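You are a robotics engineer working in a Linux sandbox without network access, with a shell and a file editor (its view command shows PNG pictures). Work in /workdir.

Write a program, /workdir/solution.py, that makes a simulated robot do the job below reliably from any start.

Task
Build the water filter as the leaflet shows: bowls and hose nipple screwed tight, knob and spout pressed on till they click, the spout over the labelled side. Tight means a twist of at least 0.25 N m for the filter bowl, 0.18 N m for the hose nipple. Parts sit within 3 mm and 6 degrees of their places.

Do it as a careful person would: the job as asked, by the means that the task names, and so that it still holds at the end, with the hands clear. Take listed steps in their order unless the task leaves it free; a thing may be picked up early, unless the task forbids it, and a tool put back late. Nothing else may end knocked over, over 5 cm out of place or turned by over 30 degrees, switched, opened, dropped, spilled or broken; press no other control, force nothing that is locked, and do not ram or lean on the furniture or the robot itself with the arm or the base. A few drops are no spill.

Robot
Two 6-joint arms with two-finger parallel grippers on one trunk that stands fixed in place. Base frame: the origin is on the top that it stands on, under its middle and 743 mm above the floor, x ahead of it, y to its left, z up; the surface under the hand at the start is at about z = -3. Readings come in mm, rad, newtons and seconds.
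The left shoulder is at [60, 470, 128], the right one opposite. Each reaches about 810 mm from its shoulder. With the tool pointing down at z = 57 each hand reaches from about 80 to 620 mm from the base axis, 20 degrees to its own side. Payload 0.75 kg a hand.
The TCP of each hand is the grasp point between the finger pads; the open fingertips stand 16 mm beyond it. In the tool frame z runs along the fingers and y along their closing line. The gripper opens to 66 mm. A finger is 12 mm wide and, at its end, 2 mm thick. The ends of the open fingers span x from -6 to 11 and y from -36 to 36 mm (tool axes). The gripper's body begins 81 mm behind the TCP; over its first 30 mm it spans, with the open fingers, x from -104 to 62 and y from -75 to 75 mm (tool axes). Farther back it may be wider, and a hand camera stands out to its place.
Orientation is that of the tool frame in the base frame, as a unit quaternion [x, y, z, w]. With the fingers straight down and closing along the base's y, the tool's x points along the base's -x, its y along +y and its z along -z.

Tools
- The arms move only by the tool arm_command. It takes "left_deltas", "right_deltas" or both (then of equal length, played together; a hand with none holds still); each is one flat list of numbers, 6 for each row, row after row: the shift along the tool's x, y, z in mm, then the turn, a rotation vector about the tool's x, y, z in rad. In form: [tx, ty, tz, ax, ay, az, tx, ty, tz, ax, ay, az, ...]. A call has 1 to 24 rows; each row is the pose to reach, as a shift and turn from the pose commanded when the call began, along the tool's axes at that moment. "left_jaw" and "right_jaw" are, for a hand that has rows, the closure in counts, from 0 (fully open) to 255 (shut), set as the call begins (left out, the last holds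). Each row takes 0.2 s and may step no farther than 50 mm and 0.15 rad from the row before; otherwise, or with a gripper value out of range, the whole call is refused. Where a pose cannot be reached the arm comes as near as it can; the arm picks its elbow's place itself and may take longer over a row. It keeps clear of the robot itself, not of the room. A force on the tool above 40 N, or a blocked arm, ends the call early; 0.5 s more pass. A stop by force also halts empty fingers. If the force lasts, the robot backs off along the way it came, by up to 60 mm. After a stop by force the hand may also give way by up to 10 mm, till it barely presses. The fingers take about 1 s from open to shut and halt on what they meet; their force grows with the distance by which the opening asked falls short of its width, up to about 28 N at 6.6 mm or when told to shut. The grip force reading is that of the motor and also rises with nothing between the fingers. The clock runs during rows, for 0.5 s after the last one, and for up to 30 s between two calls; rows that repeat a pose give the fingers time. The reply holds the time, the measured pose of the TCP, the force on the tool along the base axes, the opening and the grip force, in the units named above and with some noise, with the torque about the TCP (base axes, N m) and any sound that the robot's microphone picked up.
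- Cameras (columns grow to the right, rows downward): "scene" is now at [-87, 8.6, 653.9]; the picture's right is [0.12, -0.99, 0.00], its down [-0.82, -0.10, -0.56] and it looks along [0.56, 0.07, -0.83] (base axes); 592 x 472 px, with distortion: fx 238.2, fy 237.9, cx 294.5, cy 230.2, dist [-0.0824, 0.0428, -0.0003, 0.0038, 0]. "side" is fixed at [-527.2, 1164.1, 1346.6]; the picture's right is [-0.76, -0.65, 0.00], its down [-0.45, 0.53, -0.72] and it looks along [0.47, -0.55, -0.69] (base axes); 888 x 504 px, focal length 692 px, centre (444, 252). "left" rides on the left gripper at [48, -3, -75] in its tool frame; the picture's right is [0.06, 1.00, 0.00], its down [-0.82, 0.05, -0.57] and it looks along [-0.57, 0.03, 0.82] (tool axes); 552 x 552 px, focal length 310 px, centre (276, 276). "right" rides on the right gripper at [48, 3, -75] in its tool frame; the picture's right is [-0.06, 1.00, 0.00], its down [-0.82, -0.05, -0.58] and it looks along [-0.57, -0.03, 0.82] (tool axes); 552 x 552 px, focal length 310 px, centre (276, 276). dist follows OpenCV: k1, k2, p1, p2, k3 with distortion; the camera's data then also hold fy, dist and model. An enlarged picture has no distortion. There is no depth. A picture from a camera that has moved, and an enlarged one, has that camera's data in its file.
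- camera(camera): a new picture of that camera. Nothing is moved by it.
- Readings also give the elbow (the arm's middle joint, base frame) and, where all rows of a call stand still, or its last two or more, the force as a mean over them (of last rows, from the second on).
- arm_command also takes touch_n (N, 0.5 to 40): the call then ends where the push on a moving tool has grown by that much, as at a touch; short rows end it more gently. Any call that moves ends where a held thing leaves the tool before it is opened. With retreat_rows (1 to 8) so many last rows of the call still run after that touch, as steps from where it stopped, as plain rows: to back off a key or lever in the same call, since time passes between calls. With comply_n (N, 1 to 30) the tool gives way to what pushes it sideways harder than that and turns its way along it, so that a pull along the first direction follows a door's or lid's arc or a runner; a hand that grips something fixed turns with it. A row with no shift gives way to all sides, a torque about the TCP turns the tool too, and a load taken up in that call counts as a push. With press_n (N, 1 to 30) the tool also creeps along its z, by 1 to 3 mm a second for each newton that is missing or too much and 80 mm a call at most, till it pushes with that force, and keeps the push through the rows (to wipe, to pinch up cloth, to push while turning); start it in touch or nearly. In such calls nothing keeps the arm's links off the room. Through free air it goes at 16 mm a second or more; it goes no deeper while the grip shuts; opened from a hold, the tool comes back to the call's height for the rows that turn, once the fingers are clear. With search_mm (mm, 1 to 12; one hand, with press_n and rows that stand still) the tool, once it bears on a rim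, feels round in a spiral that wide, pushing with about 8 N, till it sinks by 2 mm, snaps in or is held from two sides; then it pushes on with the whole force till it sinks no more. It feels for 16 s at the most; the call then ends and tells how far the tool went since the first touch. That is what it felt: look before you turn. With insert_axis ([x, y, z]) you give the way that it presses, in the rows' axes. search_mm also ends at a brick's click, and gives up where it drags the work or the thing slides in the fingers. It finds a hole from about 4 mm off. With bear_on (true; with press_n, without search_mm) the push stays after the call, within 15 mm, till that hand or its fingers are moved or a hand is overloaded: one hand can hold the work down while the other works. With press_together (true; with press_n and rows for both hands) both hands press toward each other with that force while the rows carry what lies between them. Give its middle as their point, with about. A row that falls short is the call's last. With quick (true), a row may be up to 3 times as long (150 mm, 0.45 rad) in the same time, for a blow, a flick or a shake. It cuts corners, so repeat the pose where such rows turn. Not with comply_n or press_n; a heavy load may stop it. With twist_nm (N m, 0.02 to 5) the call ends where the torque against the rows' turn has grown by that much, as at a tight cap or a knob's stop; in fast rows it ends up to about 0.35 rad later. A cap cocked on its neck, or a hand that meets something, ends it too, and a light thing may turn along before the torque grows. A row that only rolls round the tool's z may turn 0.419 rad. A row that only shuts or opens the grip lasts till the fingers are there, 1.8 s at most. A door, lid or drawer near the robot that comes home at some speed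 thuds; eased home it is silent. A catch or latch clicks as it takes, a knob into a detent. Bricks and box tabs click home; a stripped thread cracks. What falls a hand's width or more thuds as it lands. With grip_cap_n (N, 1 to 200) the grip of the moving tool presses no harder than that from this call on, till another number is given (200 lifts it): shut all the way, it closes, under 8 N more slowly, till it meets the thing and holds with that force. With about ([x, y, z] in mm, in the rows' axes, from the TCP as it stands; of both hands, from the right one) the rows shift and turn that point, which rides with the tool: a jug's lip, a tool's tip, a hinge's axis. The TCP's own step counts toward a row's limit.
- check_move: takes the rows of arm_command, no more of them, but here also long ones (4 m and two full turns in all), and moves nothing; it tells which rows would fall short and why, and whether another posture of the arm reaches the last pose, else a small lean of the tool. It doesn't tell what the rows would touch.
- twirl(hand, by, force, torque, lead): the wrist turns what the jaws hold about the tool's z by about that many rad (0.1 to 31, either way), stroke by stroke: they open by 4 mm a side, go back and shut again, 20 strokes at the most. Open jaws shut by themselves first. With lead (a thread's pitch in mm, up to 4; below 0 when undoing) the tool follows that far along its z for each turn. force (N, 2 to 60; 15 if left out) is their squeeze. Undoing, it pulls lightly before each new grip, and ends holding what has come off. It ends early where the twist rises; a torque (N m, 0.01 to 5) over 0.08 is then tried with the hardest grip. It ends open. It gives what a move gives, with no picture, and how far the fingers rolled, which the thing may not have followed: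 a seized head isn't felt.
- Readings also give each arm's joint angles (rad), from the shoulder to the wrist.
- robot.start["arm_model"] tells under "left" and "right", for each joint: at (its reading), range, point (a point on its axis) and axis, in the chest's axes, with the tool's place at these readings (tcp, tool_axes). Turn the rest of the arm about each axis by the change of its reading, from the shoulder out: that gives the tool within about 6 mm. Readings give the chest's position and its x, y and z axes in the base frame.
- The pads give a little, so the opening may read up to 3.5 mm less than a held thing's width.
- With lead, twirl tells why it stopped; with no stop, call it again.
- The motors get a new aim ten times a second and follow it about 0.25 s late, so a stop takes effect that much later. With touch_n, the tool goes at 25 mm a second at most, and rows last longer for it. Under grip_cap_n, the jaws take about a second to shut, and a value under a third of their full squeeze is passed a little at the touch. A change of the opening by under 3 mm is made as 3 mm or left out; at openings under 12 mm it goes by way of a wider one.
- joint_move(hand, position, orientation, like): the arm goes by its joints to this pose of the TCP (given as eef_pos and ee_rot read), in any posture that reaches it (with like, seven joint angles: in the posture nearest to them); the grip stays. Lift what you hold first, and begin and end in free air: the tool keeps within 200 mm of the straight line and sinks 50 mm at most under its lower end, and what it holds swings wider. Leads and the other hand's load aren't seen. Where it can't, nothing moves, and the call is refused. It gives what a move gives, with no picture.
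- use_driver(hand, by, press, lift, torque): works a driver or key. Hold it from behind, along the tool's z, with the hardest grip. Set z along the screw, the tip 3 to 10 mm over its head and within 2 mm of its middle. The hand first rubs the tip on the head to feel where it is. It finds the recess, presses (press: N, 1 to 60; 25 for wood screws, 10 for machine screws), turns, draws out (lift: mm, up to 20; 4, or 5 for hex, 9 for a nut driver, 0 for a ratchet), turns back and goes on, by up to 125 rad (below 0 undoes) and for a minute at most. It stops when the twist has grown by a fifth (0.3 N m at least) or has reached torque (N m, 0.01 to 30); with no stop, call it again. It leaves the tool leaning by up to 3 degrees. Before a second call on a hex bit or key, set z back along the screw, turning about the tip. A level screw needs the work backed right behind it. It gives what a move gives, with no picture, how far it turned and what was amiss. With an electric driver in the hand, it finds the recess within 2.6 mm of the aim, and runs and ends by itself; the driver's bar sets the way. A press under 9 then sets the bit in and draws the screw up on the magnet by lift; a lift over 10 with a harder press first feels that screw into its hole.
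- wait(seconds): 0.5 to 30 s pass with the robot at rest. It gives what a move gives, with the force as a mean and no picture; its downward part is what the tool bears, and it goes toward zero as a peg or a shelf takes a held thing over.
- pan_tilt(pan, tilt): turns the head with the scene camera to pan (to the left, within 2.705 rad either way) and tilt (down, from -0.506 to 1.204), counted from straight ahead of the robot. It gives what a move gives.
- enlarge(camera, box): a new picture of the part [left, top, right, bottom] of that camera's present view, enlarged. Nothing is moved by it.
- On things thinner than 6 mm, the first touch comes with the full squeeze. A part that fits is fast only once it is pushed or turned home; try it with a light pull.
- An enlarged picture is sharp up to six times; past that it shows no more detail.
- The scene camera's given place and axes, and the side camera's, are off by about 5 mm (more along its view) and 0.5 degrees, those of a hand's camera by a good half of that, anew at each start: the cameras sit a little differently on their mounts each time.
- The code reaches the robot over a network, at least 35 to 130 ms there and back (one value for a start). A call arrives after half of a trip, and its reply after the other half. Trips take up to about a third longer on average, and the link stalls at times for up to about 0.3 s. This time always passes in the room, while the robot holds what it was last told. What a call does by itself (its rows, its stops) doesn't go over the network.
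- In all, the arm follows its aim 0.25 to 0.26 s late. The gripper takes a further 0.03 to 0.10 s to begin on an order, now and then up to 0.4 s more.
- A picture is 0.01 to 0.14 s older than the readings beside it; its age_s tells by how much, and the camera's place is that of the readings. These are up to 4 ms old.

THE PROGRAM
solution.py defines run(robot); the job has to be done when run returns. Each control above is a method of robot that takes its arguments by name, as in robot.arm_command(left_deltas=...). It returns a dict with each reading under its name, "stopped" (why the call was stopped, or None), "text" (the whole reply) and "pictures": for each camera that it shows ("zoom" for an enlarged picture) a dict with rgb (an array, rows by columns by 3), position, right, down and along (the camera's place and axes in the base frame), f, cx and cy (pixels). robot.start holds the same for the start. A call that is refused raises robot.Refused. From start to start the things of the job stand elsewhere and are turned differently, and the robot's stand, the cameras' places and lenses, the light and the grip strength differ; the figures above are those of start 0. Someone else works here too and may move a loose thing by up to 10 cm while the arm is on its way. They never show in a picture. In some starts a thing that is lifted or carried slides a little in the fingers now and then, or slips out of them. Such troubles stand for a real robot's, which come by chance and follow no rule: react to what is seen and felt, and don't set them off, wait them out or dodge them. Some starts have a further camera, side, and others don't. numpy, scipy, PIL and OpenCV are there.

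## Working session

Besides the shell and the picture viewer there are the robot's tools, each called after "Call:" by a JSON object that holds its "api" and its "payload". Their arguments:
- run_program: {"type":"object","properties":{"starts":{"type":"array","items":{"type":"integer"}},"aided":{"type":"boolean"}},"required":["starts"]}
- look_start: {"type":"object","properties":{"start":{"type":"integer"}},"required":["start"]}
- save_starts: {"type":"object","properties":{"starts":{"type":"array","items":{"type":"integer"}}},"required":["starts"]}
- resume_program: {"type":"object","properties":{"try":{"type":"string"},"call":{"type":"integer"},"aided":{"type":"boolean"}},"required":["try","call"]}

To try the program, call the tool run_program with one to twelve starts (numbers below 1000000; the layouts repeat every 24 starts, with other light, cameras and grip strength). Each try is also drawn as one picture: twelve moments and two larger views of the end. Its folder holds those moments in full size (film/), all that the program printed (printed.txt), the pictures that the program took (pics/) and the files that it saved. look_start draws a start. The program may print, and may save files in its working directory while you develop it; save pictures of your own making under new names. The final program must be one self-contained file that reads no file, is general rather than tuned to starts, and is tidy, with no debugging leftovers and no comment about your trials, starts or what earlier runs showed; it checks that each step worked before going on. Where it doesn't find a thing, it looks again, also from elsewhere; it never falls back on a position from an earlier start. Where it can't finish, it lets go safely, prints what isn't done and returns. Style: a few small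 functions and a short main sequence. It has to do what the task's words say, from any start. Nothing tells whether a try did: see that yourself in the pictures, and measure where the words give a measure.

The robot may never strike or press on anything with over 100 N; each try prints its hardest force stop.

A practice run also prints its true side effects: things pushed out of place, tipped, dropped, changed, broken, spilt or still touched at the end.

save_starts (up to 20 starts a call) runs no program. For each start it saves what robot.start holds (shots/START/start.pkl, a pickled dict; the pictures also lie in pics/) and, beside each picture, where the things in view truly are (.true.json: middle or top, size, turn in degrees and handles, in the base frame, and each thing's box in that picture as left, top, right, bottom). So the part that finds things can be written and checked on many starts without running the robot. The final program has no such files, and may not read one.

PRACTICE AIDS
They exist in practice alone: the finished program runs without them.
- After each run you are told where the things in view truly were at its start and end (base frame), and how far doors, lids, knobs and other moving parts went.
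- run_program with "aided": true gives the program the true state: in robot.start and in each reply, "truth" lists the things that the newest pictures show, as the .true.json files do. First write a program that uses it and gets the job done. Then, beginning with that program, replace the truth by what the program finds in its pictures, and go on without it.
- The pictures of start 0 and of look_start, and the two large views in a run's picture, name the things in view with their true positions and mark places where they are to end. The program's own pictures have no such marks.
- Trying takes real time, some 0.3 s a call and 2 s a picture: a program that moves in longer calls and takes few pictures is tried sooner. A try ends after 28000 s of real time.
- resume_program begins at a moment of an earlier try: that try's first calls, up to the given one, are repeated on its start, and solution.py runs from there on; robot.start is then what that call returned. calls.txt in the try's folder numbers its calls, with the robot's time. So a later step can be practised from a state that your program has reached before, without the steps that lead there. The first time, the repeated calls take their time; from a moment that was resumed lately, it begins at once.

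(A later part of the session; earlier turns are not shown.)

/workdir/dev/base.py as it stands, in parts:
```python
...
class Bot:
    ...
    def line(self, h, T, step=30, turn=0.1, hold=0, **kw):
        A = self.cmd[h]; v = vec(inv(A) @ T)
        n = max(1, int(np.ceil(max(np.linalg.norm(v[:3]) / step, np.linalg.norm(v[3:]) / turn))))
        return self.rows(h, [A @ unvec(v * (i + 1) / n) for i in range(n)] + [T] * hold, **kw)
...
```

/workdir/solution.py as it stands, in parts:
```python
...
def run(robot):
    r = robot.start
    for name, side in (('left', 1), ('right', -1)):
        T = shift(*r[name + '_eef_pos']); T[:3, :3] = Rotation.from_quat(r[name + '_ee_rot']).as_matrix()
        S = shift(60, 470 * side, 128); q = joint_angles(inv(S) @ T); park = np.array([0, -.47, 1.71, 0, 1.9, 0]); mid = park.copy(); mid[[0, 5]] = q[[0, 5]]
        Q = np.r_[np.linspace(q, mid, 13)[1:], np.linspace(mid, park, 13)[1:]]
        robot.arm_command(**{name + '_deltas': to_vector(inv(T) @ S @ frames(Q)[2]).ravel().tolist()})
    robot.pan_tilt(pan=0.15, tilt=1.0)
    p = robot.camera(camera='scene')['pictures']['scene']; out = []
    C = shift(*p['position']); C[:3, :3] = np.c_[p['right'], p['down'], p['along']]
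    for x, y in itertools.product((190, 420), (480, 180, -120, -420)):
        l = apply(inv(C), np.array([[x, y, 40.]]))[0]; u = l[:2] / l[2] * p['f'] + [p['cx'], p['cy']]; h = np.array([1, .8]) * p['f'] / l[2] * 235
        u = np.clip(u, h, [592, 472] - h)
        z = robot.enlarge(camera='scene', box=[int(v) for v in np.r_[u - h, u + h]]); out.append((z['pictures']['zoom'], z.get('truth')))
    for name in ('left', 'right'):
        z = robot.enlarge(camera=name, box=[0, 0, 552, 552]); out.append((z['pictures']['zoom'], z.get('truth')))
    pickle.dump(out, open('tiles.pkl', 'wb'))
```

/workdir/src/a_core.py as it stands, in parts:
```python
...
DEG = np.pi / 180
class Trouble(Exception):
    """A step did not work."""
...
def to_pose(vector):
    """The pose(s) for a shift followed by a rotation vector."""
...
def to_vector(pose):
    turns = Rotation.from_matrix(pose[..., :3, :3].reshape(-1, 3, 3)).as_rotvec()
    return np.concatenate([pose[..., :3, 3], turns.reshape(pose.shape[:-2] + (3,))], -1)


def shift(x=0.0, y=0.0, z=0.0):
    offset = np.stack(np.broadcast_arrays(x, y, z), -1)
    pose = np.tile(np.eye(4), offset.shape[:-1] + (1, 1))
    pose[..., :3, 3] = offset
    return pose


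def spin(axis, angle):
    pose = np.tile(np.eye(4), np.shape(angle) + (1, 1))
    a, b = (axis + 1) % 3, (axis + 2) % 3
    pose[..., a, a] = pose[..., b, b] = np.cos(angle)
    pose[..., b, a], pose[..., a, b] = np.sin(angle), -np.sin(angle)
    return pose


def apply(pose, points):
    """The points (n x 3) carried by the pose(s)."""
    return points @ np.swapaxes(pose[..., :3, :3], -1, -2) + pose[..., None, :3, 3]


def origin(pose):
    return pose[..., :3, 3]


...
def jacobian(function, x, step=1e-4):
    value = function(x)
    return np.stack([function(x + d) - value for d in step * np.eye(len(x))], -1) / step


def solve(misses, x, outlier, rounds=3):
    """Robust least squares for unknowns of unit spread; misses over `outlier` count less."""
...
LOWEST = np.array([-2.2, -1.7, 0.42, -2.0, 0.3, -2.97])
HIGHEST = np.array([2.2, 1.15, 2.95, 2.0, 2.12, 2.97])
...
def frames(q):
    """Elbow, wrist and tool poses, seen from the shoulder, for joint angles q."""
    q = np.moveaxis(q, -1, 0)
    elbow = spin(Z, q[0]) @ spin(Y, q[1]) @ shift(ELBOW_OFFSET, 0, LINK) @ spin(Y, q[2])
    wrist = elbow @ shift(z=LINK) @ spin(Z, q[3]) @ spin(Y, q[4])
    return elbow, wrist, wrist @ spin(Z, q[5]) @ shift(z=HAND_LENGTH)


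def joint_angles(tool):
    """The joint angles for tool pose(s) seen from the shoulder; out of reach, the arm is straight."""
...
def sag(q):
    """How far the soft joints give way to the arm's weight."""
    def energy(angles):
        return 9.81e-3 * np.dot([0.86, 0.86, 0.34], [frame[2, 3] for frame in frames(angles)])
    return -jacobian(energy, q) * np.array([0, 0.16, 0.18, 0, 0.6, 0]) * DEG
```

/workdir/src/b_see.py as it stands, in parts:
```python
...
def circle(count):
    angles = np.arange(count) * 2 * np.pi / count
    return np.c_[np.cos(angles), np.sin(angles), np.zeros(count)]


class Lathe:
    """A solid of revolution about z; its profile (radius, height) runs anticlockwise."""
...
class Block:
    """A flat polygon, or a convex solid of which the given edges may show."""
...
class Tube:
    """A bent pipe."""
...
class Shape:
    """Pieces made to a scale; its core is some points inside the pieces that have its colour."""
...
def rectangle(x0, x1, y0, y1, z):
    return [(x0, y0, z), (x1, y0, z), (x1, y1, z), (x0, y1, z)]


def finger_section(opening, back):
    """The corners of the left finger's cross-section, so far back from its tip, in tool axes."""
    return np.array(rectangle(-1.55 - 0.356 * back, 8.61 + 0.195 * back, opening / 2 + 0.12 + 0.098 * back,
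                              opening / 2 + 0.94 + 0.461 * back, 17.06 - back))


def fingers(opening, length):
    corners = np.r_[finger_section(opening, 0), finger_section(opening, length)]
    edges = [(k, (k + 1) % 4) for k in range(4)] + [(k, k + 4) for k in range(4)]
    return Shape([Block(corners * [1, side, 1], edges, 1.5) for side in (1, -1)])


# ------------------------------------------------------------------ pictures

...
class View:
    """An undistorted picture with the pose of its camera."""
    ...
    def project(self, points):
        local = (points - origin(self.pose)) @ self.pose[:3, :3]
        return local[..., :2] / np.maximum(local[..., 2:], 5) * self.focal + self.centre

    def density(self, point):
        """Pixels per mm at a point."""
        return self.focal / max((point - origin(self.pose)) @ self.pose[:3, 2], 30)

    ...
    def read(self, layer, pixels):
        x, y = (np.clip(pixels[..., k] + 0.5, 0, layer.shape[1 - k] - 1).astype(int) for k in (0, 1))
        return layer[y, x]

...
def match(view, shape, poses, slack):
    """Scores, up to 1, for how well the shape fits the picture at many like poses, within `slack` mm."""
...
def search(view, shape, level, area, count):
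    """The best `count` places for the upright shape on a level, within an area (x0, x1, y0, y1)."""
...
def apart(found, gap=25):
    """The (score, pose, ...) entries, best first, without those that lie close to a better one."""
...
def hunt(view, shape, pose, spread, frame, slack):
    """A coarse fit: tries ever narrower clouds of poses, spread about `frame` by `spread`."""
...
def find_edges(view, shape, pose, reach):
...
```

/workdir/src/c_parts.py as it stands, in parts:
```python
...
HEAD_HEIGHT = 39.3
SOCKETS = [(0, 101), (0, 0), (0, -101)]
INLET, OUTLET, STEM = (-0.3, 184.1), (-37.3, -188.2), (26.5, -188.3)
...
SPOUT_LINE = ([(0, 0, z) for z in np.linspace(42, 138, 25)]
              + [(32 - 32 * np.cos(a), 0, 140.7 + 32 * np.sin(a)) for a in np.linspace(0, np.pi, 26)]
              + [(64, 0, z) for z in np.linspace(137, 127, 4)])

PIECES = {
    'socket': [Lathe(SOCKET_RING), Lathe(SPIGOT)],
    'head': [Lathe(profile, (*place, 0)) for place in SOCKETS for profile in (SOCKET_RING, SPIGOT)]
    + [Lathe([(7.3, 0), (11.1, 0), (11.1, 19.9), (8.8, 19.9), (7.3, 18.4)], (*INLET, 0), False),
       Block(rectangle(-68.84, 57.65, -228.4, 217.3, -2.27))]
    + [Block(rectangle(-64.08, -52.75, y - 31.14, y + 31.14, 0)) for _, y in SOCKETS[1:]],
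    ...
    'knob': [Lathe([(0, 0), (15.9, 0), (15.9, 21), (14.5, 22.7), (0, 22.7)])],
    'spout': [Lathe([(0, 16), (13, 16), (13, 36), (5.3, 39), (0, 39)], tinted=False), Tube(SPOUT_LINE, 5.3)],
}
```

View /workdir/tmp/m.png

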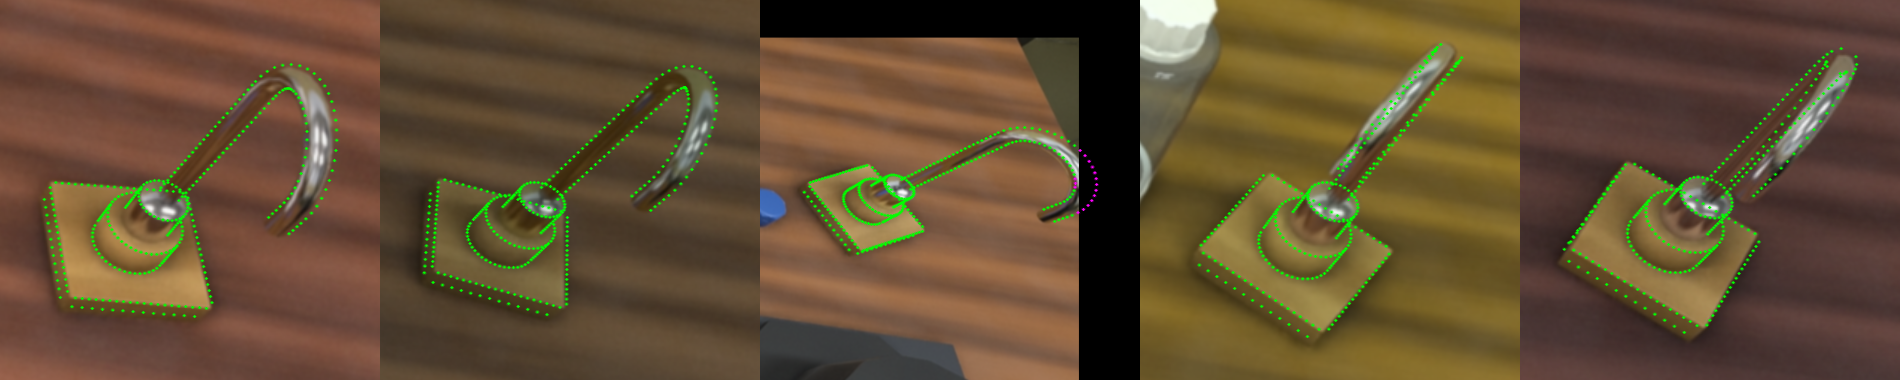

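```bash
cd /workdir; cat > src/d_move.py <<'E'

# ------------------------------------------------------------------ the robot

def camera_pose(picture):
    pose = shift(*picture['position'])
    pose[:3, :3] = Rotation.from_matrix(np.c_[picture['right'], picture['down'], picture['along']]).as_matrix()
    return pose


class Link:
    """The robot and its newest readings."""

    def __init__(self, robot):
        self.robot, self.readings = robot, robot.start

    def call(self, control, **arguments):
        try:
            reply = getattr(self.robot, control)(**arguments)
        except self.robot.Refused as refusal:
            raise Trouble(f'{control} was refused: {refusal}') from refusal
        if 'left_eef_pos' in reply:
            self.readings = reply
        return reply

    def heard(self, *sounds):
        lines = [line for line in self.readings['text'].splitlines() if line.startswith('heard')]
        return any(sound in line for sound in sounds for line in lines)


class Camera:
    """Takes enlarged pictures, which have no distortion, and evens out their colours."""

    def __init__(self, link, name, picture):
        self.link, self.name, self.lens, self.gain = link, name, View(picture, np.eye(4)), np.ones(3)

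    def shoot(self, pose, point, radius):
        local = apply(inv(pose), point[None])[0]
        size = np.array(self.lens.clear.shape[::-1])
        half = size / 2 * np.clip(2 * radius * self.lens.density(local) / size[0], 1 / 6, 1)
        middle = np.clip(self.lens.project(local), half, size - half)
        box = [int(edge) for edge in np.r_[middle - half, middle + half]]
        picture = self.link.call('enlarge', camera=self.name, box=box)['pictures']['zoom']
        return dict(picture, rgb=picture['rgb'] * self.gain)


class Arm:
    """One arm. Joint angles are as they are read; poses are the true ones, as far as `errors` tells."""
    PARKED = np.array([0, -0.47, 1.71, 0, 1.9, 0])
    LEAST_STEP = np.array([0.12, 0.12, 0.12, 0.03, 0.03, 0.2]) * DEG

    def __init__(self, link, name):
        self.link, self.name = link, name
        self.shoulder = shift(60, 470 if name == 'left' else -470, 128)
        picture = link.readings['pictures'][name]
        self.camera, self.bracket = Camera(link, name, picture), inv(self.reading) @ camera_pose(picture)
        self.errors = np.zeros(18)  # of the shoulder's pose, the joints' zeros and the camera's mount
        self.droop, self.friction = np.zeros(6), np.array([0.44, 0.55, 0.42, 0.1, 0.14, 0.3]) * DEG
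        self.aim, self.aim_known, self.opening = self.reading, False, 66.0

    @property
    def reading(self):
        pose = shift(*self.link.readings[self.name + '_eef_pos'])
        pose[:3, :3] = Rotation.from_quat(self.link.readings[self.name + '_ee_rot']).as_matrix()
        return pose

    @property
    def q(self):
        return joint_angles(inv(self.shoulder) @ self.reading)

    @property
    def pose(self):
        return self.tool(self.q)

    @property
    def gap(self):
        return self.link.readings[self.name + '_opening']

    def links(self, q):
        base = self.shoulder @ to_pose(self.errors[:6])
        return [base @ frame for frame in frames(q + self.errors[6:12])]

    def tool(self, q):
        return self.links(q)[2]

    def mount(self):
        return self.bracket @ to_pose(self.errors[12:])

    def angles(self, tool):
        return joint_angles(inv(self.shoulder @ to_pose(self.errors[:6])) @ tool) - self.errors[6:12]

    def look(self, point, radius, masked=True):
        """A view of what lies round a point, without what the fingers cover."""
        picture = self.camera.shoot(self.pose @ self.mount(), point, radius)
        tool = self.tool(joint_angles(inv(self.shoulder) @ camera_pose(picture) @ inv(self.bracket)))
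        view = View(picture, tool @ self.mount())
        if masked:
            self.mask(view)
        return view

    def mask(self, view):
        for finger in fingers(self.gap, 75).pieces:
            view.mask(apply(view.pose @ inv(self.mount()), finger.corners))

    def send(self, aims, **options):
        """Commands poses in as few calls as it takes; tells why it was stopped, if it was."""
        rows = []
        for before, after in zip([self.aim, *aims], aims):
            step = to_vector(inv(before) @ after)
            count = 1 if abs(step[:5]).max() < 1e-6 else int(max(norm(step[:3]) / 49, norm(step[3:]) / 0.147)) + 1
            rows.extend(before @ to_pose(np.linspace(0, step, count + 1)[1:]))
        for batch in np.array_split(rows, (len(rows) + 23) // 24):
            deltas = {self.name + '_deltas': to_vector(inv(self.aim) @ batch).ravel().tolist(),
                      self.name + '_jaw': int(round(255 * (1 - self.opening / 66)))}
            stopped = self.link.call('arm_command', **deltas, **options)['stopped']
            if stopped:
                self.aim, self.aim_known = self.reading, False
                return stopped
            self.aim = batch[-1]
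        return None

    def follow(self, path, free=True):
        """Runs through joint angles, aiming past sag and friction; in free air it learns both."""
        at, aims = self.q, []
        for q in path:
            way = np.sign(q - at) * (abs(q - at) > 0.7 * self.LEAST_STEP)
            at = np.where(way, q, at)
            aims.append(self.shoulder @ frames(q - sag(q) - self.droop + self.friction * way)[2])
        stopped = self.send(aims)
        if stopped:
            raise Trouble(f'the {self.name} arm was stopped: {stopped}')
        if free:
            miss = np.clip(self.q - path[-1], -DEG, DEG) * abs(way)
            self.droop += 0.5 * miss
            self.friction = np.clip(self.friction - 0.15 * miss * way, 0, 1.2 * DEG)

    def travel(self, corners):
        """Goes along a route of joint angles, starting and ending gently."""
        fine = np.vstack([np.linspace(a, b, 40) for a, b in zip(corners, corners[1:])])
        tools = self.tool(fine)
        steps = to_vector(inv(tools[:-1]) @ tools[1:])
        way = np.r_[0, np.cumsum(np.maximum(norm(steps[:, :3], axis=1) / 42, norm(steps[:, 3:], axis=1) / 0.135))]
        rows = np.arange(int(way[-1] + 3.5))
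        pace = np.cumsum(np.minimum(1, np.minimum(0.35 + 0.35 * rows, 0.04 + 0.3 * rows[::-1] ** 1.5)))
        self.follow(np.transpose([np.interp(pace / pace[-1] * way[-1], way, angle) for angle in fine.T]))

    def glide(self, goal, step=15, free=True):
        """Goes straight to a pose."""
        start = self.pose
        way = to_vector(inv(start) @ goal)
        count = int(max(norm(way[:3]) / step, norm(way[3:]) / 0.1) * 1.4) + 1
        shares = np.sin(np.linspace(0, np.pi / 2, count + 1)[1:, None])
        self.follow(self.within_reach(start @ to_pose(shares * way)), free)

    def within_reach(self, tools):
        q = self.angles(tools)
        if (q < LOWEST - [0, 0, 0.15, 0.5, 0.15, 0.07]).any() or (q > HIGHEST + 0.06).any():
            raise Trouble(f'a pose is beyond the {self.name} arm')
        return q

    def nudge(self, goal, tip, free=True):
        """A small step to a pose. Big joints rest where theirs is too small, and the wrist makes up for them at the tip."""
        q = self.within_reach(goal)
        rest = (self.q - q) * (abs(self.q - q) < self.LEAST_STEP) * [1, 1, 1, 0, 0, 0]
        slope = jacobian(lambda angles: apply(self.tool(angles), tip[None])[0, :2], q)
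        wrist = slope[:, 3:5]
        rest[3:5] = -np.linalg.solve(wrist.T @ wrist + 900 * np.eye(2), wrist.T @ slope @ rest)
        self.follow([q + rest], free)

    def miss(self, goal, tip):
        return (apply(self.pose, tip[None]) - apply(goal, tip[None]))[0]

    def settle(self, goal, tip, sideways, upward=1.2):
        """Nudges until the tip (in tool axes) is so close to where the goal has it."""
        for attempt in range(9):
            miss = self.miss(goal, tip) / (1 + 0.08 * attempt)
            if norm(miss[:2]) < sideways and abs(miss[2]) < upward:
                return
            self.nudge(goal, tip)

    def grip(self, opening):
        self.opening = min(opening, 66)
        self.send([self.aim])

    def roll(self, angle, pace=0.41, **options):
        count = int(abs(angle) / pace) + 1
        return self.send(list(self.aim @ spin(Z, np.linspace(0, angle, count + 1)[1:])), **options)

    def take_aim(self):
        """Makes the commanded pose known, as it is not at the start or after a stop."""
        if not self.aim_known:
            aim = self.shoulder @ frames(self.q - sag(self.q))[2]
            try:
                self.link.call('joint_move', hand=self.name, position=origin(aim).tolist(),
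                               orientation=Rotation.from_matrix(aim[:3, :3]).as_quat().tolist(),
                               like=list(self.link.readings[self.name + '_joint angles']))
            except Trouble:
                return
            self.aim, self.aim_known, self.droop = aim, True, np.zeros(6)

    def withdraw(self):
        """Draws the hand up and in, then swings it aside: safe before anything has been seen."""
        self.take_aim()
        self.travel([self.q, np.where([1, 0, 0, 0, 0, 1], self.q, self.PARKED), self.PARKED])


# ------------------------------------------------------------------ keeping clear

PINCH = np.array([3.5, 0, 13.0])  # where the pads meet a part, in tool axes
HAND_BALLS = np.array([(x, y, -86, 15) for x in (-18, 7) for y in np.linspace(-63, 63, 7)]
                      + [(x, 0, -85, 15) for x in (32, 49)] + [(x, 0, -111, 28) for x in (-45, -66, -87)]
                      + [(0, 0, z, 42) for z in (-125, -160, -200)], float)
NO_LOAD = np.zeros((0, 4))
BERTH = 22


@dataclass
class Solid:
    """A prism about the z axis of its pose: a rectangle of half sizes `half`, grown by `radius`."""
    pose: np.ndarray
    radius: float
    bottom: float
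    top: float
    half: tuple = (0, 0)

    def distance(self, points):
        local = (points - origin(self.pose)) @ self.pose[:3, :3]
        x, y = abs(local[..., 0]) - self.half[0], abs(local[..., 1]) - self.half[1]
        side = np.hypot(np.maximum(x, 0), np.maximum(y, 0)) + np.minimum(np.maximum(x, y), 0) - self.radius
        over = np.maximum(local[..., 2] - self.top, self.bottom - local[..., 2])
        return np.hypot(np.maximum(side, 0), np.maximum(over, 0)) + np.minimum(np.maximum(side, over), 0)


def clearance(arm, q, opening, solids, load=NO_LOAD):
    """How far hand, forearm and load keep from the solids at each q; the very fingertips may touch."""
    tips = [np.c_[finger_section(opening, back) * [1, side, 1], np.full(4, min(back / 3 - 4, 3))]
            for back in (0, 6, 13, 22, 33, 45, 58, 72) for side in (1, -1)]
    balls = np.vstack([*tips, HAND_BALLS, load])
    elbow, _, tool = arm.links(q)
    points = np.concatenate([apply(tool, balls[:, :3]), apply(elbow, np.outer(np.arange(50, 300, 50), [0, 0, 1]))], -2)
    radii = np.r_[balls[:, 3], np.full(5, 40)]
    least = np.full(q.shape[:-1], 80.0)
    for solid in solids:
        near = solid.distance(origin(tool) - 60 * tool[..., :3, 2]) < 290
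        if near.any():
            least[near] = np.minimum(least[near], (solid.distance(points[near]) - radii).min(-1))
    return least


def reachable(q):
    """Within the joints' ranges, and without the gripper's back meeting the forearm."""
    return ((q > LOWEST) & (q < HIGHEST)).all(-1) & ((q[..., 4] < 1.9) | (abs(q[..., 5]) < 2.2))


def route(arm, goal, solids, opening, load=NO_LOAD, up=None, berth=BERTH):
    """Corners, as joint angles, of a clear way to the goal; `up` (tool axes) is kept from tipping."""
    ends = np.array([arm.q, goal])
    room = clearance(arm, ends, opening, solids, load) - 2
    end_tools = arm.tool(ends)

    def length(a, b):
        return norm((b - a) * [450, 450, 350, 220, 220, 120], axis=-1)

    def clear(q):
        tools = arm.tool(q)
        needed = np.min(room + 0.25 * norm(origin(tools)[:, None] - origin(end_tools), axis=2), 1)
        fine = clearance(arm, q, opening, solids, load) >= np.minimum(needed, berth)
        if up is not None:
            fine &= np.arccos(0.999 * tools[:, 2, :3] @ up) < np.arccos(0.999 * end_tools[:, 2, :3] @ up).max() + 0.35
        return fine

    def joined(a, b):
        return clear(np.linspace(a, b, int(length(a, b) / 14) + 3)).all()

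    if joined(*ends):
        return ends
    random = np.random.default_rng(0)
    between = ends[0] + np.clip(random.uniform(-0.5, 1.5, (400, 1)), 0, 1) * (ends[1] - ends[0])
    aside = random.normal(size=(2, 400)) * random.uniform(0, 120, 400)
    stops = arm.angles(shift(*aside, random.uniform(10, 280, 400)) @ arm.tool(between))
    stops = stops[reachable(stops) & (abs(stops - between)[:, 5] < 1.5)]
    stops = np.vstack([stops, np.where([1, 0, 0, 0, 0, 0], ends, arm.PARKED)])
    stops = stops[clear(stops)]
    first, last = ([k for k, stop in enumerate(stops) if joined(end, stop)] for end in ends)
    ways = [np.array([ends[0], stops[a], stops[b], ends[1]]) for a, b in itertools.product(first, last)]
    ways.sort(key=lambda way: length(way[:-1], way[1:]).sum())
    for way in ways[:40] + ways[40::len(ways) // 300 + 1]:
        if joined(way[1], way[2]):
            return way
    if berth > 8:
        return route(arm, goal, solids, opening, load, up, berth / 2)
    raise Trouble(f'the {arm.name} arm finds no clear way')


def strain(arm, tools, opening, solids):
    """What each row of tool poses costs the arm as a straight move: infinite if it can't be done."""
    q = arm.angles(tools)
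    fine = reachable(q).all(1) & (np.ptp(q[..., 5], axis=1) < 1)
    costs = np.full(len(q), np.inf)
    if fine.any():
        q = q[fine]
        room = clearance(arm, q, opening, solids).min(1)
        awkward = (4 * np.maximum(0.9 - q[..., 2], 0) + 0.5 * abs(q[..., 3]) + 3 * np.maximum(0.8 - q[..., 4], 0)
                   + 0.12 * abs(q[..., 5]) + 3 * np.maximum(abs(q[..., 5]) - 2.6, 0))
        costs[fine] = np.where(room > 2, awkward.max(1) + np.maximum(14 - room, 0) ** 2 / 25, np.inf)
    return costs

E
python3 - <<'E'
s=open('/workdir/src/c_parts.py').read()
s=s.replace('''    'spout': [Lathe([(0, 16), (13, 16), (13, 36), (5.3, 39), (0, 39)], tinted=False), Tube(SPOUT_LINE, 5.3)],
}
''','''    'spout': [Lathe([(0, 0), (5, 0), (6, 1.5), (6, 15), (12.5, 15), (12.5, 34.5), (5.3, 38), (0, 38)]),
              Tube(SPOUT_LINE, 5.3)],
    'post': [Lathe([(0, -10), (19.5, -10), (19.5, 11.5), (12.5, 11.5), (12.5, 34.5), (5.3, 38), (5.3, 100), (0, 100)])],
    'stand': [Lathe([(0, -10), (19.5, -10), (19.5, 11.5), (12.5, 11.5), (12.5, 34.5), (5.3, 38), (0, 38)]),
              Block(rectangle(-37.5, 37.5, -37.5, 37.5, -10), spacing=3),
              Tube(apply(SPOUT_LEAN, np.array(SPOUT_LINE)), 5.3)],
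}


@dataclass
class Kind:
    """A sort of part. Its own heights count from its foot; the last three are its foot's, in head axes."""
    form: str
    colour: str
    count: int
    usual: float  # the score of a clear sighting
    radius: float
    height: float
    waist: float  # the width that the fingers take
    floor: float  # how far down the fingertips go
    mouth: float  # where it begins to go in
    rest: float  # where it is let go
    seat: float  # where it ends


KINDS = {
    'sieve': Kind('sieve', 'green', 1, 0.53, 10.4, 28.3, 9.4, 19.6, 19.9, 5.1, 5.1),
    'nipple': Kind('nipple', 'grey', 1, 0.52, 15.8, 47.2, 31.6, 10, 23, 17, 11.1),
    'seal': Kind('seal', 'red', 3, 0.63, 32.5, 4.3, 4.3, -2, 17.5, 17, -0.45),
    'sediment cartridge': Kind('cartridge', 'white', 1, 0.82, 22.3, 106.2, 44.6, 88, 19.8, -0.7, -0.7),
    'carbon cartridge': Kind('cartridge', 'black', 1, 0.82, 22.3, 106.2, 44.6, 88, 19.8, -0.7, -0.7),
    'clay cartridge': Kind('cartridge', 'orange', 1, 0.78, 22.3, 106.2, 44.6, 88, 19.8, -0.7, -0.7),
    'plug': Kind('plug', 'blue', 3, 0.62, 15.9, 26.6, 13, 15.6, 105.5, 94.8, 94.8),
    'bowl': Kind('bowl', 'white', 3, 0.8, 33.5, 148.7, 41, 133, 13.75, 10.3, 3.3),
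    'knob': Kind('knob', 'blue', 1, 0.87, 15.9, 22.7, 31.8, 9, 21.6, 10.2, 9.2),
    'spout': Kind('spout', '', 1, 0.5, 13, 178, 10.6, 40.5, 18.5, 6, 3.5),
}
''').replace("PIECES = {","SPOUT_LEAN = shift(-0.8) @ spin(Y, 0.042)  # in its stand\nRACK_HEIGHT, STAND_HEIGHT = 16.8, 20.0\n\nPIECES = {")
open('/workdir/src/c_parts.py','w').write(s)
E
cat > src/e_world.py <<'E'

# ------------------------------------------------------------------ what is where

TABLE_AREA = (40, 580, -640, 700)


@dataclass(eq=False)
class Part:
    name: str
    kind: Kind
    pose: np.ndarray = None  # None while it isn't known
    fitted: bool = False


class Job:
    """The robot, the head and the parts."""

    def __init__(self, robot):
        self.link = Link(robot)
        self.arms = [Arm(self.link, name) for name in ('left', 'right')]
        self.parts = [Part(name, kind) for name, kind in KINDS.items() for _ in range(kind.count)]
        self.scene = self.scene_pose = self.head = self.rack = self.stand = None
        self.scale = 0.96

    @property
    def table(self):
        return self.head[2, 3] - HEAD_HEIGHT * self.scale

    def shape(self, form, colour=''):
        return Shape(PIECES[form], colour, self.scale)

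    def on_head(self, x, y, z=0.0):
        return self.head @ shift(*self.scale * np.array([x, y, z]))

    def overlook(self, point, radius):
        return View(self.scene.shoot(self.scene_pose, point, radius), self.scene_pose)

    def balls(self, part):
        """Balls that fill a part, in its own axes."""
        kind = part.kind
        if kind.form == 'spout':
            balls = np.array([(*point, 7) for point in SPOUT_LINE[::3]] + [(0, 0, 7, 7), (0, 0, 26, 16)])
        else:
            size = min(kind.height, kind.radius) / 2
            balls = np.array([(*(kind.radius - size) * spoke[:2], z, size) for spoke in circle(8)
                              for z in np.linspace(size, kind.height - size, int(kind.height / 25) + 2)])
        return balls * self.scale

    def fixtures(self):
        """The head, the holders, the robot's own fixed parts, and the leaflet as a wall behind the parts."""
        s, table = self.scale, self.table
        farthest = max([470] + [part.pose[0, 3] for part in self.parts if part.pose is not None])
        solids = [Solid(shift(max(530, farthest + 40), 0, table) @ spin(Y, 0.2) @ shift(200), 0, -50, 350, (200, 900)),
                  Solid(np.eye(4), 55, -20, 70), Solid(spin(Y, -0.2), 40, 0, 700),
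                  Solid(self.on_head(-5.6, -5.5), 0, -50, 0, (63.5 * s, 223 * s))]
        posts = [(place, 39, 13.75) for place in SOCKETS] + [(place, 7.5, 20) for place in SOCKETS]
        posts += [(INLET, 11, 20), (OUTLET, 14, 18.5), (STEM, 11.5, 7), (STEM, 4, 21.6)]
        solids += [Solid(self.on_head(*place), radius * s, 0, top * s) for place, radius, top in posts]
        for arm in self.arms:
            solids += [Solid(arm.shoulder, 66, -130, 55), Solid(arm.shoulder, 108, -130, -103),
                       Solid(arm.shoulder @ shift(-50), 0, -140, -124, (175, 120))]
        if self.rack is not None:
            solids += [Solid(self.rack @ shift(y=y * s), 0, -20, 0, (120 * s, 3)) for y in (-19, 19)]
            solids += [Solid(self.rack, 0, -20, -10 * s, (122 * s, 38 * s))]
        if self.stand is not None:
            solids += [Solid(self.stand, 0, -25, -10 * s, (38 * s, 38 * s)), Solid(self.stand, 20 * s, -25, 12 * s)]
        return solids

    def clutter(self, but=None):
        solids = self.fixtures()
        for part in self.parts:
            if part is but or part.pose is None:
                continue
            if part.kind.form == 'spout':
                s = self.scale
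                solids += [Solid(part.pose, 13 * s, 0, 38 * s), Solid(part.pose, 7, 0, 150 * s),
                           Solid(part.pose @ shift(32 * s), 7, 123 * s, 178 * s, (32 * s, 0))]
            else:
                solids.append(Solid(part.pose, part.kind.radius * self.scale, 0, part.kind.height * self.scale))
        return solids

    def solids(self, but=None):
        return self.clutter(but) + [Solid(shift(z=self.table), 0, -200, 0, (2000, 2000))]

    def go(self, arm, q, part=None, held=None, berth=BERTH):
        """Brings an arm, with the part that it holds, to joint angles; the other arm makes way first."""
        for other in self.arms:
            if other is not arm and q is not Arm.PARKED:
                self.park(other)
        arm.take_aim()
        load, up = NO_LOAD, None
        if part is not None:
            balls = self.balls(part)
            load, up = np.c_[apply(held, balls[:, :3]), balls[:, 3]], held[:3, 2]
        arm.travel(route(arm, q, self.solids(part), max(arm.gap, arm.opening), load, up, berth))

    def park(self, arm):
        if abs(arm.q - Arm.PARKED).max() > 0.1:
            self.go(arm, Arm.PARKED)


def sighting(views, shape, pose, spread, frame=None):
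    """The pose, fitted to the views, and its score in the first."""
    pose, share = refine(views, shape, pose, np.array(spread), frame)
    return share * match(views[0], shape, pose[None], 0.7)[0], pose


def table_views(job):
    return [job.overlook(np.array([x, y, 40.0]), 235) for x in (190, 420) for y in (490, 180, -130, -440)]


def white_balance(job, views):
    """The gains that bring the head's plate to one light grey."""
    spots = np.array([origin(job.on_head(x, y)) for x in (-45, 45) for y in (-150, -50, 50, 150, 205)])
    colours = [view.read(view.rgb, pixel) for view in views for pixel in view.project(spots) if view.read(view.clear, pixel)]
    return np.float32(210 / np.median(colours, 0))


def find_head(job, views):
    """Places the head by its three blue sockets, and takes a first scale from the table's usual height."""
    socket = job.shape('socket', 'blue')
    rings = apart([(match(view, socket, pose[None], 1.5)[0], pose) for view in views
                   for pose in search(view, socket, 34, TABLE_AREA, 5)], 50)[:6]
    if len(rings) < 3:
        raise Trouble('the filter head is not in sight')
    a, b, c = min(itertools.permutations([origin(pose) for _, pose in rings], 3),
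                  key=lambda row: norm(row[0] + row[2] - 2 * row[1]) + abs(norm(row[0] - row[2]) - 194) / 2)
    job.scale = norm(a - c) / 202
    near = [view for view in views if view.read(view.clear, view.project(b))]
    guesses = shift(*b) @ spin(Z, np.arctan2(a[1] - c[1], a[0] - c[0]) + np.array([-0.5, 0.5]) * np.pi)
    pose, share = max((refine(near, job.shape('head'), guess, np.array([5, 5, 8, 0.01, 0.01, 0.03]), reaches=(5, 3, 2, 1))
                       for guess in guesses), key=lambda fit: fit[1])
    if share < 0.5:
        raise Trouble('the filter head is not in sight')
    eye = origin(job.scene_pose)
    stretch = (eye[2] + 4) / (eye[2] - pose[2, 3] + HEAD_HEIGHT * job.scale)
    job.scale *= stretch
    job.head = shift(*eye + stretch * (origin(pose) - eye)) @ spin(Z, np.arctan2(pose[1, 0], pose[0, 0]))
    job.scene.gain = white_balance(job, near)
    for view in views:
        view.rgb, view.layers = view.rgb * job.scene.gain, {}


def align_scene(job, views):
    """Corrects the scene camera's pose so that it sees the head where the arms have it."""
    near = [view for view in views if view.read(view.clear, view.project(origin(job.head)))]
    seen, _ = refine(near, job.shape('head'), job.head, np.array([10, 10, 15, 0.015, 0.015, 0.02]), reaches=(5, 3, 2, 1, 1))
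    job.scene_pose = job.head @ inv(seen) @ job.scene_pose
    for view in views:
        view.pose = job.scene_pose


def spout_sightings(job, views, area):
    """Where the spout may stand in its holder."""
    post, stand = job.shape('post'), job.shape('stand')
    level = job.table + STAND_HEIGHT * job.scale
    posts = apart([(match(view, post, pose[None], 1.5)[0], pose) for view in views
                   for pose in search(view, post, level, area, 3)])
    spread = np.array([2, 2, 0.7, 0.004, 0.004, 0.1])
    for _, pose in posts[:8]:
        view = max(views, key=lambda view: view.read(view.clear, view.project(
            origin(pose) + 60 * circle(12) + np.outer(np.arange(12) % 2, [0, 0, 170]))).sum())
        pose = max(pose @ spin(Z, np.arange(36) * 10 * DEG), key=lambda turned: match(view, stand, turned[None], 3)[0])
        yield sighting([view], stand, hunt(view, stand, pose, spread, pose, 3), spread)


def sightings(job, views, kind, area):
    """Scores and poses of what looks like a loose part of this kind."""
    if kind.form == 'spout':
        yield from spout_sightings(job, views, area)
        return
    shape = job.shape(kind.form, kind.colour)
    for view, height in itertools.product(views, (0, RACK_HEIGHT) if kind.form == 'seal' else (0,)):
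        for pose in search(view, shape, job.table + height * job.scale, area, kind.count + 2):
            yield sighting([view], shape, pose, [3, 3, 0.7, 0.005, 0.005, 0])


def take_stock(job, views, area=TABLE_AREA):
    """Finds the loose parts in the views; one that isn't seen keeps the place that it had."""
    loose = [part for part in job.parts if not part.fitted]
    plate = Solid(job.on_head(-5.6, -5.5), 0, -60, 0, (63 * job.scale, 223 * job.scale))
    seen = apart([(score / KINDS[name].usual, pose, name) for name in {part.name for part in loose}
                  for score, pose in sightings(job, views, KINDS[name], area) if plate.distance(origin(pose)) > 5])
    for score, pose, name in seen:
        like = [part for part in loose if part.name == name]
        if like and score > 0.52:
            part = min(like, key=lambda part: 40 if part.pose is None else norm(origin(part.pose - pose)))
            loose.remove(part)
            part.pose = pose
            if name == 'spout':
                job.stand, part.pose = pose, pose @ SPOUT_LEAN
    racked = [origin(part.pose) for part in job.parts if part.name == 'seal' and not part.fitted
              and part.pose is not None and part.pose[2, 3] > job.table + 8]
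    if len(racked) == 3:
        along = np.linalg.svd(racked - np.mean(racked, 0))[2][0]
        job.rack = shift(*np.mean(racked, 0)) @ spin(Z, np.arctan2(along[1], along[0]))


# ------------------------------------------------------------------ calibration

ERROR_SPREAD = np.r_[15, 15, 12, np.full(3, DEG), np.array([1, 1, 1, 2.5, 2.5, 2.5]) * DEG, 3, 3, 4, np.full(3, 0.4 * DEG)]


def lookouts(job, arm, points, near, far, berth):
    """Many clear postures from which the hand's camera has one of the points in the free half of its picture."""
    random = np.random.default_rng(1)
    yaw, tilt, roll, distance = random.uniform([-np.pi, 0, -np.pi, near], [np.pi, 0.7, np.pi, far], (1500, 4)).T
    q = arm.angles(shift(*random.choice(points, 1500).T) @ spin(Z, yaw) @ spin(Y, np.pi - tilt) @ spin(Z, roll)
                   @ shift(0.25 * distance - 48, 0, 75 - 0.97 * distance))
    q = q[reachable(q) & (q[:, 2] > 0.6) & (q[:, 4] > 0.6)]
    return q[clearance(arm, q, 66, job.solids()) > berth]


def telling_postures(arm, postures, count):
    """The postures that tell the most about the arm's errors, in a handy order."""
    def slope(q):
        def camera(errors):
            return (to_pose(errors[:6]) @ frames(q + errors[6:12])[2] @ arm.bracket @ to_pose(errors[12:]))
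        undo = inv(camera(np.zeros(18)))
        return jacobian(lambda x: to_vector(undo @ camera(x * ERROR_SPREAD)) / np.repeat([0.3, 0.001], 3), np.zeros(18))

    slopes = slope(postures)
    gains = np.swapaxes(slopes, 1, 2) @ slopes
    known, chosen = np.eye(18), []
    for _ in range(count):
        chosen.append(np.linalg.slogdet(known + gains)[1].argmax())
        known = known + gains[chosen[-1]]
    return sorted(postures[chosen], key=lambda q: q[5])


def measure_head(job, arm, doubt):
    """The edges of the head and of the fingers in one picture, for an arm whose errors are that much in doubt."""
    view = arm.look(origin(job.head), 1000, masked=False)
    q, tool = arm.angles(view.pose @ inv(arm.mount())), view.pose @ inv(arm.mount())
    found = {}
    for name, shape, pose, spread, slack in (('fingers', fingers(66, 28), tool, [3, 3, 3, 0.005, 0.005, 0.005], 3),
                                             ('head', job.shape('head', 'blue'), job.head, [14, 14, 14, 0.05, 0.05, 0.05], 12)):
        spread = np.array(spread)
        pose = hunt(view, shape, pose, spread * doubt, view.pose, slack * doubt)
        pose, share = refine([view], shape, pose, spread, view.pose, (3, 2, 1.2, 0.8))
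        if share > 0.5:
            found[name] = find_edges(view, shape, pose, 0.6)
        arm.mask(view)
    return [(arm, q, name, edges, job.scale) for name, edges in found.items()]


def adjust(job, records):
    """Solves for both arms' errors and for the scale, so that all recorded edges fit."""
    def adopt(x):
        job.arms[0].errors, job.arms[1].errors = x[:36].reshape(2, 18) * ERROR_SPREAD
        job.scale = records[0][4] + 0.015 * x[36]

    def misses(x):
        adopt(x)
        return np.concatenate([
            edges.misses(edges.view.pose @ inv(arm.mount())) / 0.8 if name == 'fingers' else
            edges.misses(edges.view.pose @ inv(arm.tool(q) @ arm.mount()) @ job.head
                         @ np.diag([job.scale / scale] * 3 + [1]))
            for arm, q, name, edges, scale in records])

    x = np.r_[job.arms[0].errors / ERROR_SPREAD, job.arms[1].errors / ERROR_SPREAD, (job.scale - records[0][4]) / 0.015]
    for outlier in (30, 3, 0.5):
        x = solve(misses, x, outlier, 2)
    return np.median(abs(misses(x)))


def calibrate(job):
    """Each hand looks at the head from several sides, which tells where its fingers and its camera truly are."""
    records = []
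    for arm in job.arms:
        spots = np.array([origin(job.on_head(0, y)) for y in range(-100, 101, 25)])
        views = []
        for q in telling_postures(arm, lookouts(job, arm, spots, 180, 320, 45), 8):
            job.go(arm, q, berth=45)
            found = measure_head(job, arm, 1 if len(views) < 3 else 0.4)
            views += [edges.view for _, _, name, edges, _ in found if name == 'head']
            records += found
            misfit = adjust(job, records) if records else np.inf
        if len(views) < 5 or misfit > 0.6:
            raise Trouble(f'the {arm.name} arm could not be calibrated on the head')
        arm.camera.gain = white_balance(job, views[3:])


def get_bearings(job):
    for arm in job.arms:
        arm.withdraw()
    job.link.call('pan_tilt', pan=0.12, tilt=1.0)
    picture = job.link.call('camera', camera='scene')['pictures']['scene']
    job.scene, job.scene_pose = Camera(job.link, 'scene', picture), camera_pose(picture)
    views = table_views(job)
    find_head(job, views)
    align_scene(job, views)
    take_stock(job, views)
    calibrate(job)
    align_scene(job, views)
    take_stock(job, views)

E
cat > src/z_dev.py <<'E'

# ---- development only
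import pickle, sys, time, traceback
np.set_printoptions(precision=2, suppress=True, linewidth=200)
DEV = dict(n=0, t=0, views=[], fits=[], calls=[], truth=[], job=None)
def say(*a): print('[%d %.0fs]' % (DEV['n'], DEV['t']), *a)
_call = Link.call
def call(self, control, **kw):
    r = _call(self, control, **kw); DEV['n'] += 1; DEV['t'] = self.readings['t']
    if r.get('truth'): DEV['truth'] = r['truth']
    f = sys._getframe(1); names = []
    while f and len(names) < 6: names.append(f.f_code.co_name); f = f.f_back
    DEV['calls'].append(dict(n=DEV['n'], control=control, by=names, kw=kw, r={k: v for k, v in r.items() if k != 'pictures'}))
    news = [l for l in r['text'].split('\n') if control in ('arm_command', 'joint_move') and l and not l.startswith(('left_', 'right_', 'chest', 'head pan', 'left joints', 'right joints', 't:'))]
    if news or r.get('stopped'): say('NEWS', names[1:4], r.get('stopped'), news)
    return r
Link.call = call
_refine = refine
def refine(views, shape, pose, spread, frame=None, reaches=(2.5, 1.6, 1.0, 0.6)):
    out = _refine(views, shape, pose, spread, frame, reaches)
    f = sys._getframe(1); names = []
    while f and len(names) < 5: names.append(f.f_code.co_name); f = f.f_back
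    for v in views:
        if not hasattr(v, 'id'):
            v.id = len(DEV['views'])
            DEV['views'].append(dict(n=DEV['n'], f=v.focal, cx=v.centre[0] + .5, cy=v.centre[1] + .5, jpg=cv2.imencode('.jpg', np.clip(v.rgb * .8, 0, 255).astype(np.uint8), [1, 96, 7, 0x111111])[1]))
    DEV['fits'].append(dict(n=DEV['n'], by=names, views=[(v.id, v.pose, np.packbits(v.clear[::2, ::2]), [(form(s), p) for s, p in v.blockers]) for v in views], form=form(shape), colour=shape.colour, scale=shape.scale, start=pose, spread=spread, frame=frame, pose=out[0], share=out[1]))
    return out
def form(shape): return next((k for k, p in PIECES.items() if p is shape.pieces), 'fingers')
_init = Job.__init__
def init(self, robot): _init(self, robot); DEV['job'] = self
Job.__init__ = init
_run = run
def run(robot):
    t0 = time.time()
    try: _run(robot)
    except Exception: traceback.print_exc(file=sys.stdout)
    job = DEV.pop('job'); DEV['state'] = state(job); pickle.dump(DEV, open('log.pkl', 'wb'))
    say('real %.0f s cpu %.0f' % (time.time() - t0, time.process_time()))
def state(job):
    return dict(head=job.head, scale=job.scale, rack=job.rack, stand=job.stand, scene_pose=job.scene_pose, errors=[a.errors for a in job.arms], brackets=[a.bracket for a in job.arms], gains=[a.camera.gain for a in job.arms] + [job.scene.gain], parts=[(p.pose, p.fitted) for p in job.parts])
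E
cat > src/x_cal.py <<'E'
def run(robot):
    job = Job(robot)
    global adjust
    _adjust = adjust
    def adjust(job, records):
        arm = records[-1][0]; before = arm.pose; m = _adjust(job, records)
        say(arm.name, [r[2] for r in records[-2:]], 'misfit %.2f' % m, 'moved', origin(arm.pose - before), 'scale %.4f' % job.scale); return m
    get_bearings(job)
    for a in job.arms: say(a.errors / np.r_[1, 1, 1, [DEG] * 9, 1, 1, 1, [DEG] * 3], a.camera.gain)
    say([(p.name[:4], None if p.pose is None else origin(p.pose).round().tolist()) for p in job.parts])
    arm = job.arms[1]; job.park(arm)
    for q in ([0, .3, 1.1, 0, 1.8, 3.0], [0, .3, 1.1, 0, 1.95, 3.0], [0, .3, 1.1, 0, 2.12, 3.0], [0, .3, 1.1, 0, 2.12, 2.2], [0, .3, 1.1, 0, 2.12, 1.6], [.9, -.5, 2.85, 0, .79, 0], [.9, -.5, 2.85, 0, .79, 1.6], [.9, -.3, 2.6, 0, 1.2, 2.9]):
        T = arm.shoulder @ frames(np.array(q))[2]; M = arm.shoulder @ frames(np.array(q) * [1, 1, 1, 1, 1, .5])[2]
        print(q, robot.check_move(right_deltas=to_vector(inv(arm.aim) @ np.array([M, T])).ravel().tolist())['text'][:200])
E
cat > build.sh <<'E'
#!/bin/sh
cd /workdir/src; cat a_core.py b_see.py c_parts.py d_move.py e_world.py "$@" > ../solution.py
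E
chmod +x build.sh; ./build.sh x_cal.py z_dev.py
cat > tmp/q.py <<'E'
import pickle,time,types
exec(open('solution.py').read())
class Fake: 
    Refused=KeyError
for n in (29,25,26):
    r=Fake(); r.start=pickle.load(open(f'shots/{n-24}/start.pkl','rb')); job=Job(r)
    D=pickle.load(open(f'/workdir/runs/014_start{n}/tiles.pkl','rb')); V=[View(p,camera_pose(p)) for p,t in D[:8]]; job.scene_pose=V[0].pose; job.scene=types.SimpleNamespace(); t0=time.time()
    find_head(job,V); align_scene(job,V); print(time.time()-t0); take_stock(job,V); print(time.time()-t0,origin(job.head),np.arctan2(job.head[1,0],job.head[0,0]))
    print([(p.name[:4], None if p.pose is None else origin(p.pose).round().tolist()) for p in job.parts])
    for arm in job.arms:
        spots = np.array([origin(job.on_head(0, y)) for y in range(-100, 101, 25)]); L=lookouts(job, arm, spots, 180, 320, 45); Q=telling_postures(arm,L,8); print(len(L),time.time()-t0)
        if n==29: print(np.c_[Q,origin(arm.tool(np.array(Q)))])
        print(route(arm,Q[0],job.solids(),66,berth=45).shape,time.time()-t0)
E
OMP_NUM_THREADS=1 python3 tmp/q.py
```

```text
0.9069509506225586
14.882915019989014 [271.65 163.58  32.08] 0.0123486702697218
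[('siev', [400.0, 366.0, -4.0]), ('nipp', [360.0, 513.0, -4.0]), ('seal', [206.0, 443.0, 11.0]), ('seal', [209.0, 519.0, 11.0]), ('seal', [213.0, 595.0, 11.0]), ('sedi', [410.0, 420.0, -4.0]), ('carb', [428.0, 504.0, -5.0]), ('clay', [415.0, 285.0, -5.0]), ('plug', [152.0, 31.0, -4.0]), ('plug', [241.0, -153.0, -4.0]), ('plug', [286.0, -84.0, -4.0]), ('bowl', [432.0, -17.0, -4.0]), ('bowl', [390.0, 140.0, -4.0]), ('bowl', [524.0, -26.0, -4.0]), ('knob', [302.0, -160.0, -4.0]), ('spou', [326.0, -267.0, 11.0])]
1109 14.993004560470581
[[ -1.86  -0.16   2.01   0.66   1.51  -2.47 100.82 177.01 195.93]
 [ -0.35   0.37   1.35  -0.57   1.83  -2.36 387.72 240.22 190.18]
 [ -1.87  -0.37   2.25   0.63   1.53  -1.89 116.98 252.3  181.04]
 [ -0.02  -0.49   2.32  -0.65   1.35  -1.07 262.85 347.49 184.12]
 [  0.23  -0.48   2.2   -0.6    1.64   0.54 254.34 400.09 216.3 ]
 [ -1.41   0.9    0.61   0.55   2.09   0.79 226.74   9.17 129.93]
 [ -1.3    0.71   0.91   0.34   1.86   1.84 247.66  29.76 122.54]
 [ -0.18   0.     2.01  -0.66   1.41   2.77 325.78 297.29 144.32]]
(2, 6) 14.999671220779419
158 15.020647764205933
[[  1.54   0.56   1.24  -0.7    1.24  -2.53 199.39  58.27 126.05]
 [  0.83   0.37   1.36   0.65   1.13  -2.13 333.81 -11.66 182.05]
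 [  1.35   0.     1.77  -0.38   0.79  -1.01 212.51 -28.09 208.92]
 [  1.47   0.79   0.6   -0.44   1.49  -0.53 203.81 117.17 176.86]
 [  0.74   0.68   0.73   0.62   1.78  -0.47 362.65 -36.15 206.68]
 [  1.57   0.74   0.7   -0.5    1.29   1.41 151.44 149.84 187.63]
 [  0.89   0.71   0.62   0.55   1.69   1.48 324.36  23.48 217.1 ]
 [  1.53   0.27   1.65  -0.72   0.9    2.19 183.2   20.5  144.82]]
(4, 6) 16.502315282821655
1.1028594970703125
13.163609266281128 [294.33  22.37  33.92] -0.01842789237291457
[('siev', [348.0, 325.0, -4.0]), ('nipp', [470.0, 294.0, -4.0]), ('seal', [197.0, 392.0, 12.0]), ('seal', [211.0, 463.0, 12.0]), ('seal', [183.0, 320.0, 12.0]), ('sedi', [455.0, 209.0, -4.0]), ('carb', [444.0, 360.0, -5.0]), ('clay', [448.0, 103.0, -4.0]), ('plug', [167.0, -161.0, -4.0]), ('plug', [342.0, -236.0, -4.0]), ('plug', [180.0, -249.0, -4.0]), ('bowl', [427.0, -228.0, -4.0]), ('bowl', [422.0, -107.0, -4.0]), ('bowl', [543.0, -145.0, -5.0]), ('knob', [309.0, -300.0, -4.0]), ('spou', [426.0, -434.0, 12.0])]
782 13.234245300292969
(2, 6) 13.240407705307007
535 13.295640468597412
(2, 6) 13.302749156951904
0.8568522930145264
17.24289608001709 [276.97 -82.28  31.94] -0.016368102534626203
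[('siev', [361.0, 93.0, -4.0]), ('nipp', [330.0, 247.0, -4.0]), ('seal', [152.0, 339.0, 11.0]), ('seal', [185.0, 275.0, 11.0]), ('seal', [225.0, 216.0, -3.0]), ('sedi', [400.0, 145.0, -4.0]), ('carb', [394.0, 234.0, -4.0]), ('clay', [390.0, -16.0, -5.0]), ('plug', [116.0, -351.0, -4.0]), ('plug', [390.0, -278.0, -4.0]), ('plug', [201.0, -365.0, -4.0]), ('bowl', [467.0, -167.0, -4.0]), ('bowl', [443.0, -370.0, -4.0]), ('bowl', [476.0, -272.0, -4.0]), ('knob', [266.0, -449.0, -4.0]), ('spou', [283.0, -543.0, 14.0])]
413 17.283426523208618
(2, 6) 17.2884042263031
987 17.378843545913696
(2, 6) 17.385873079299927
```

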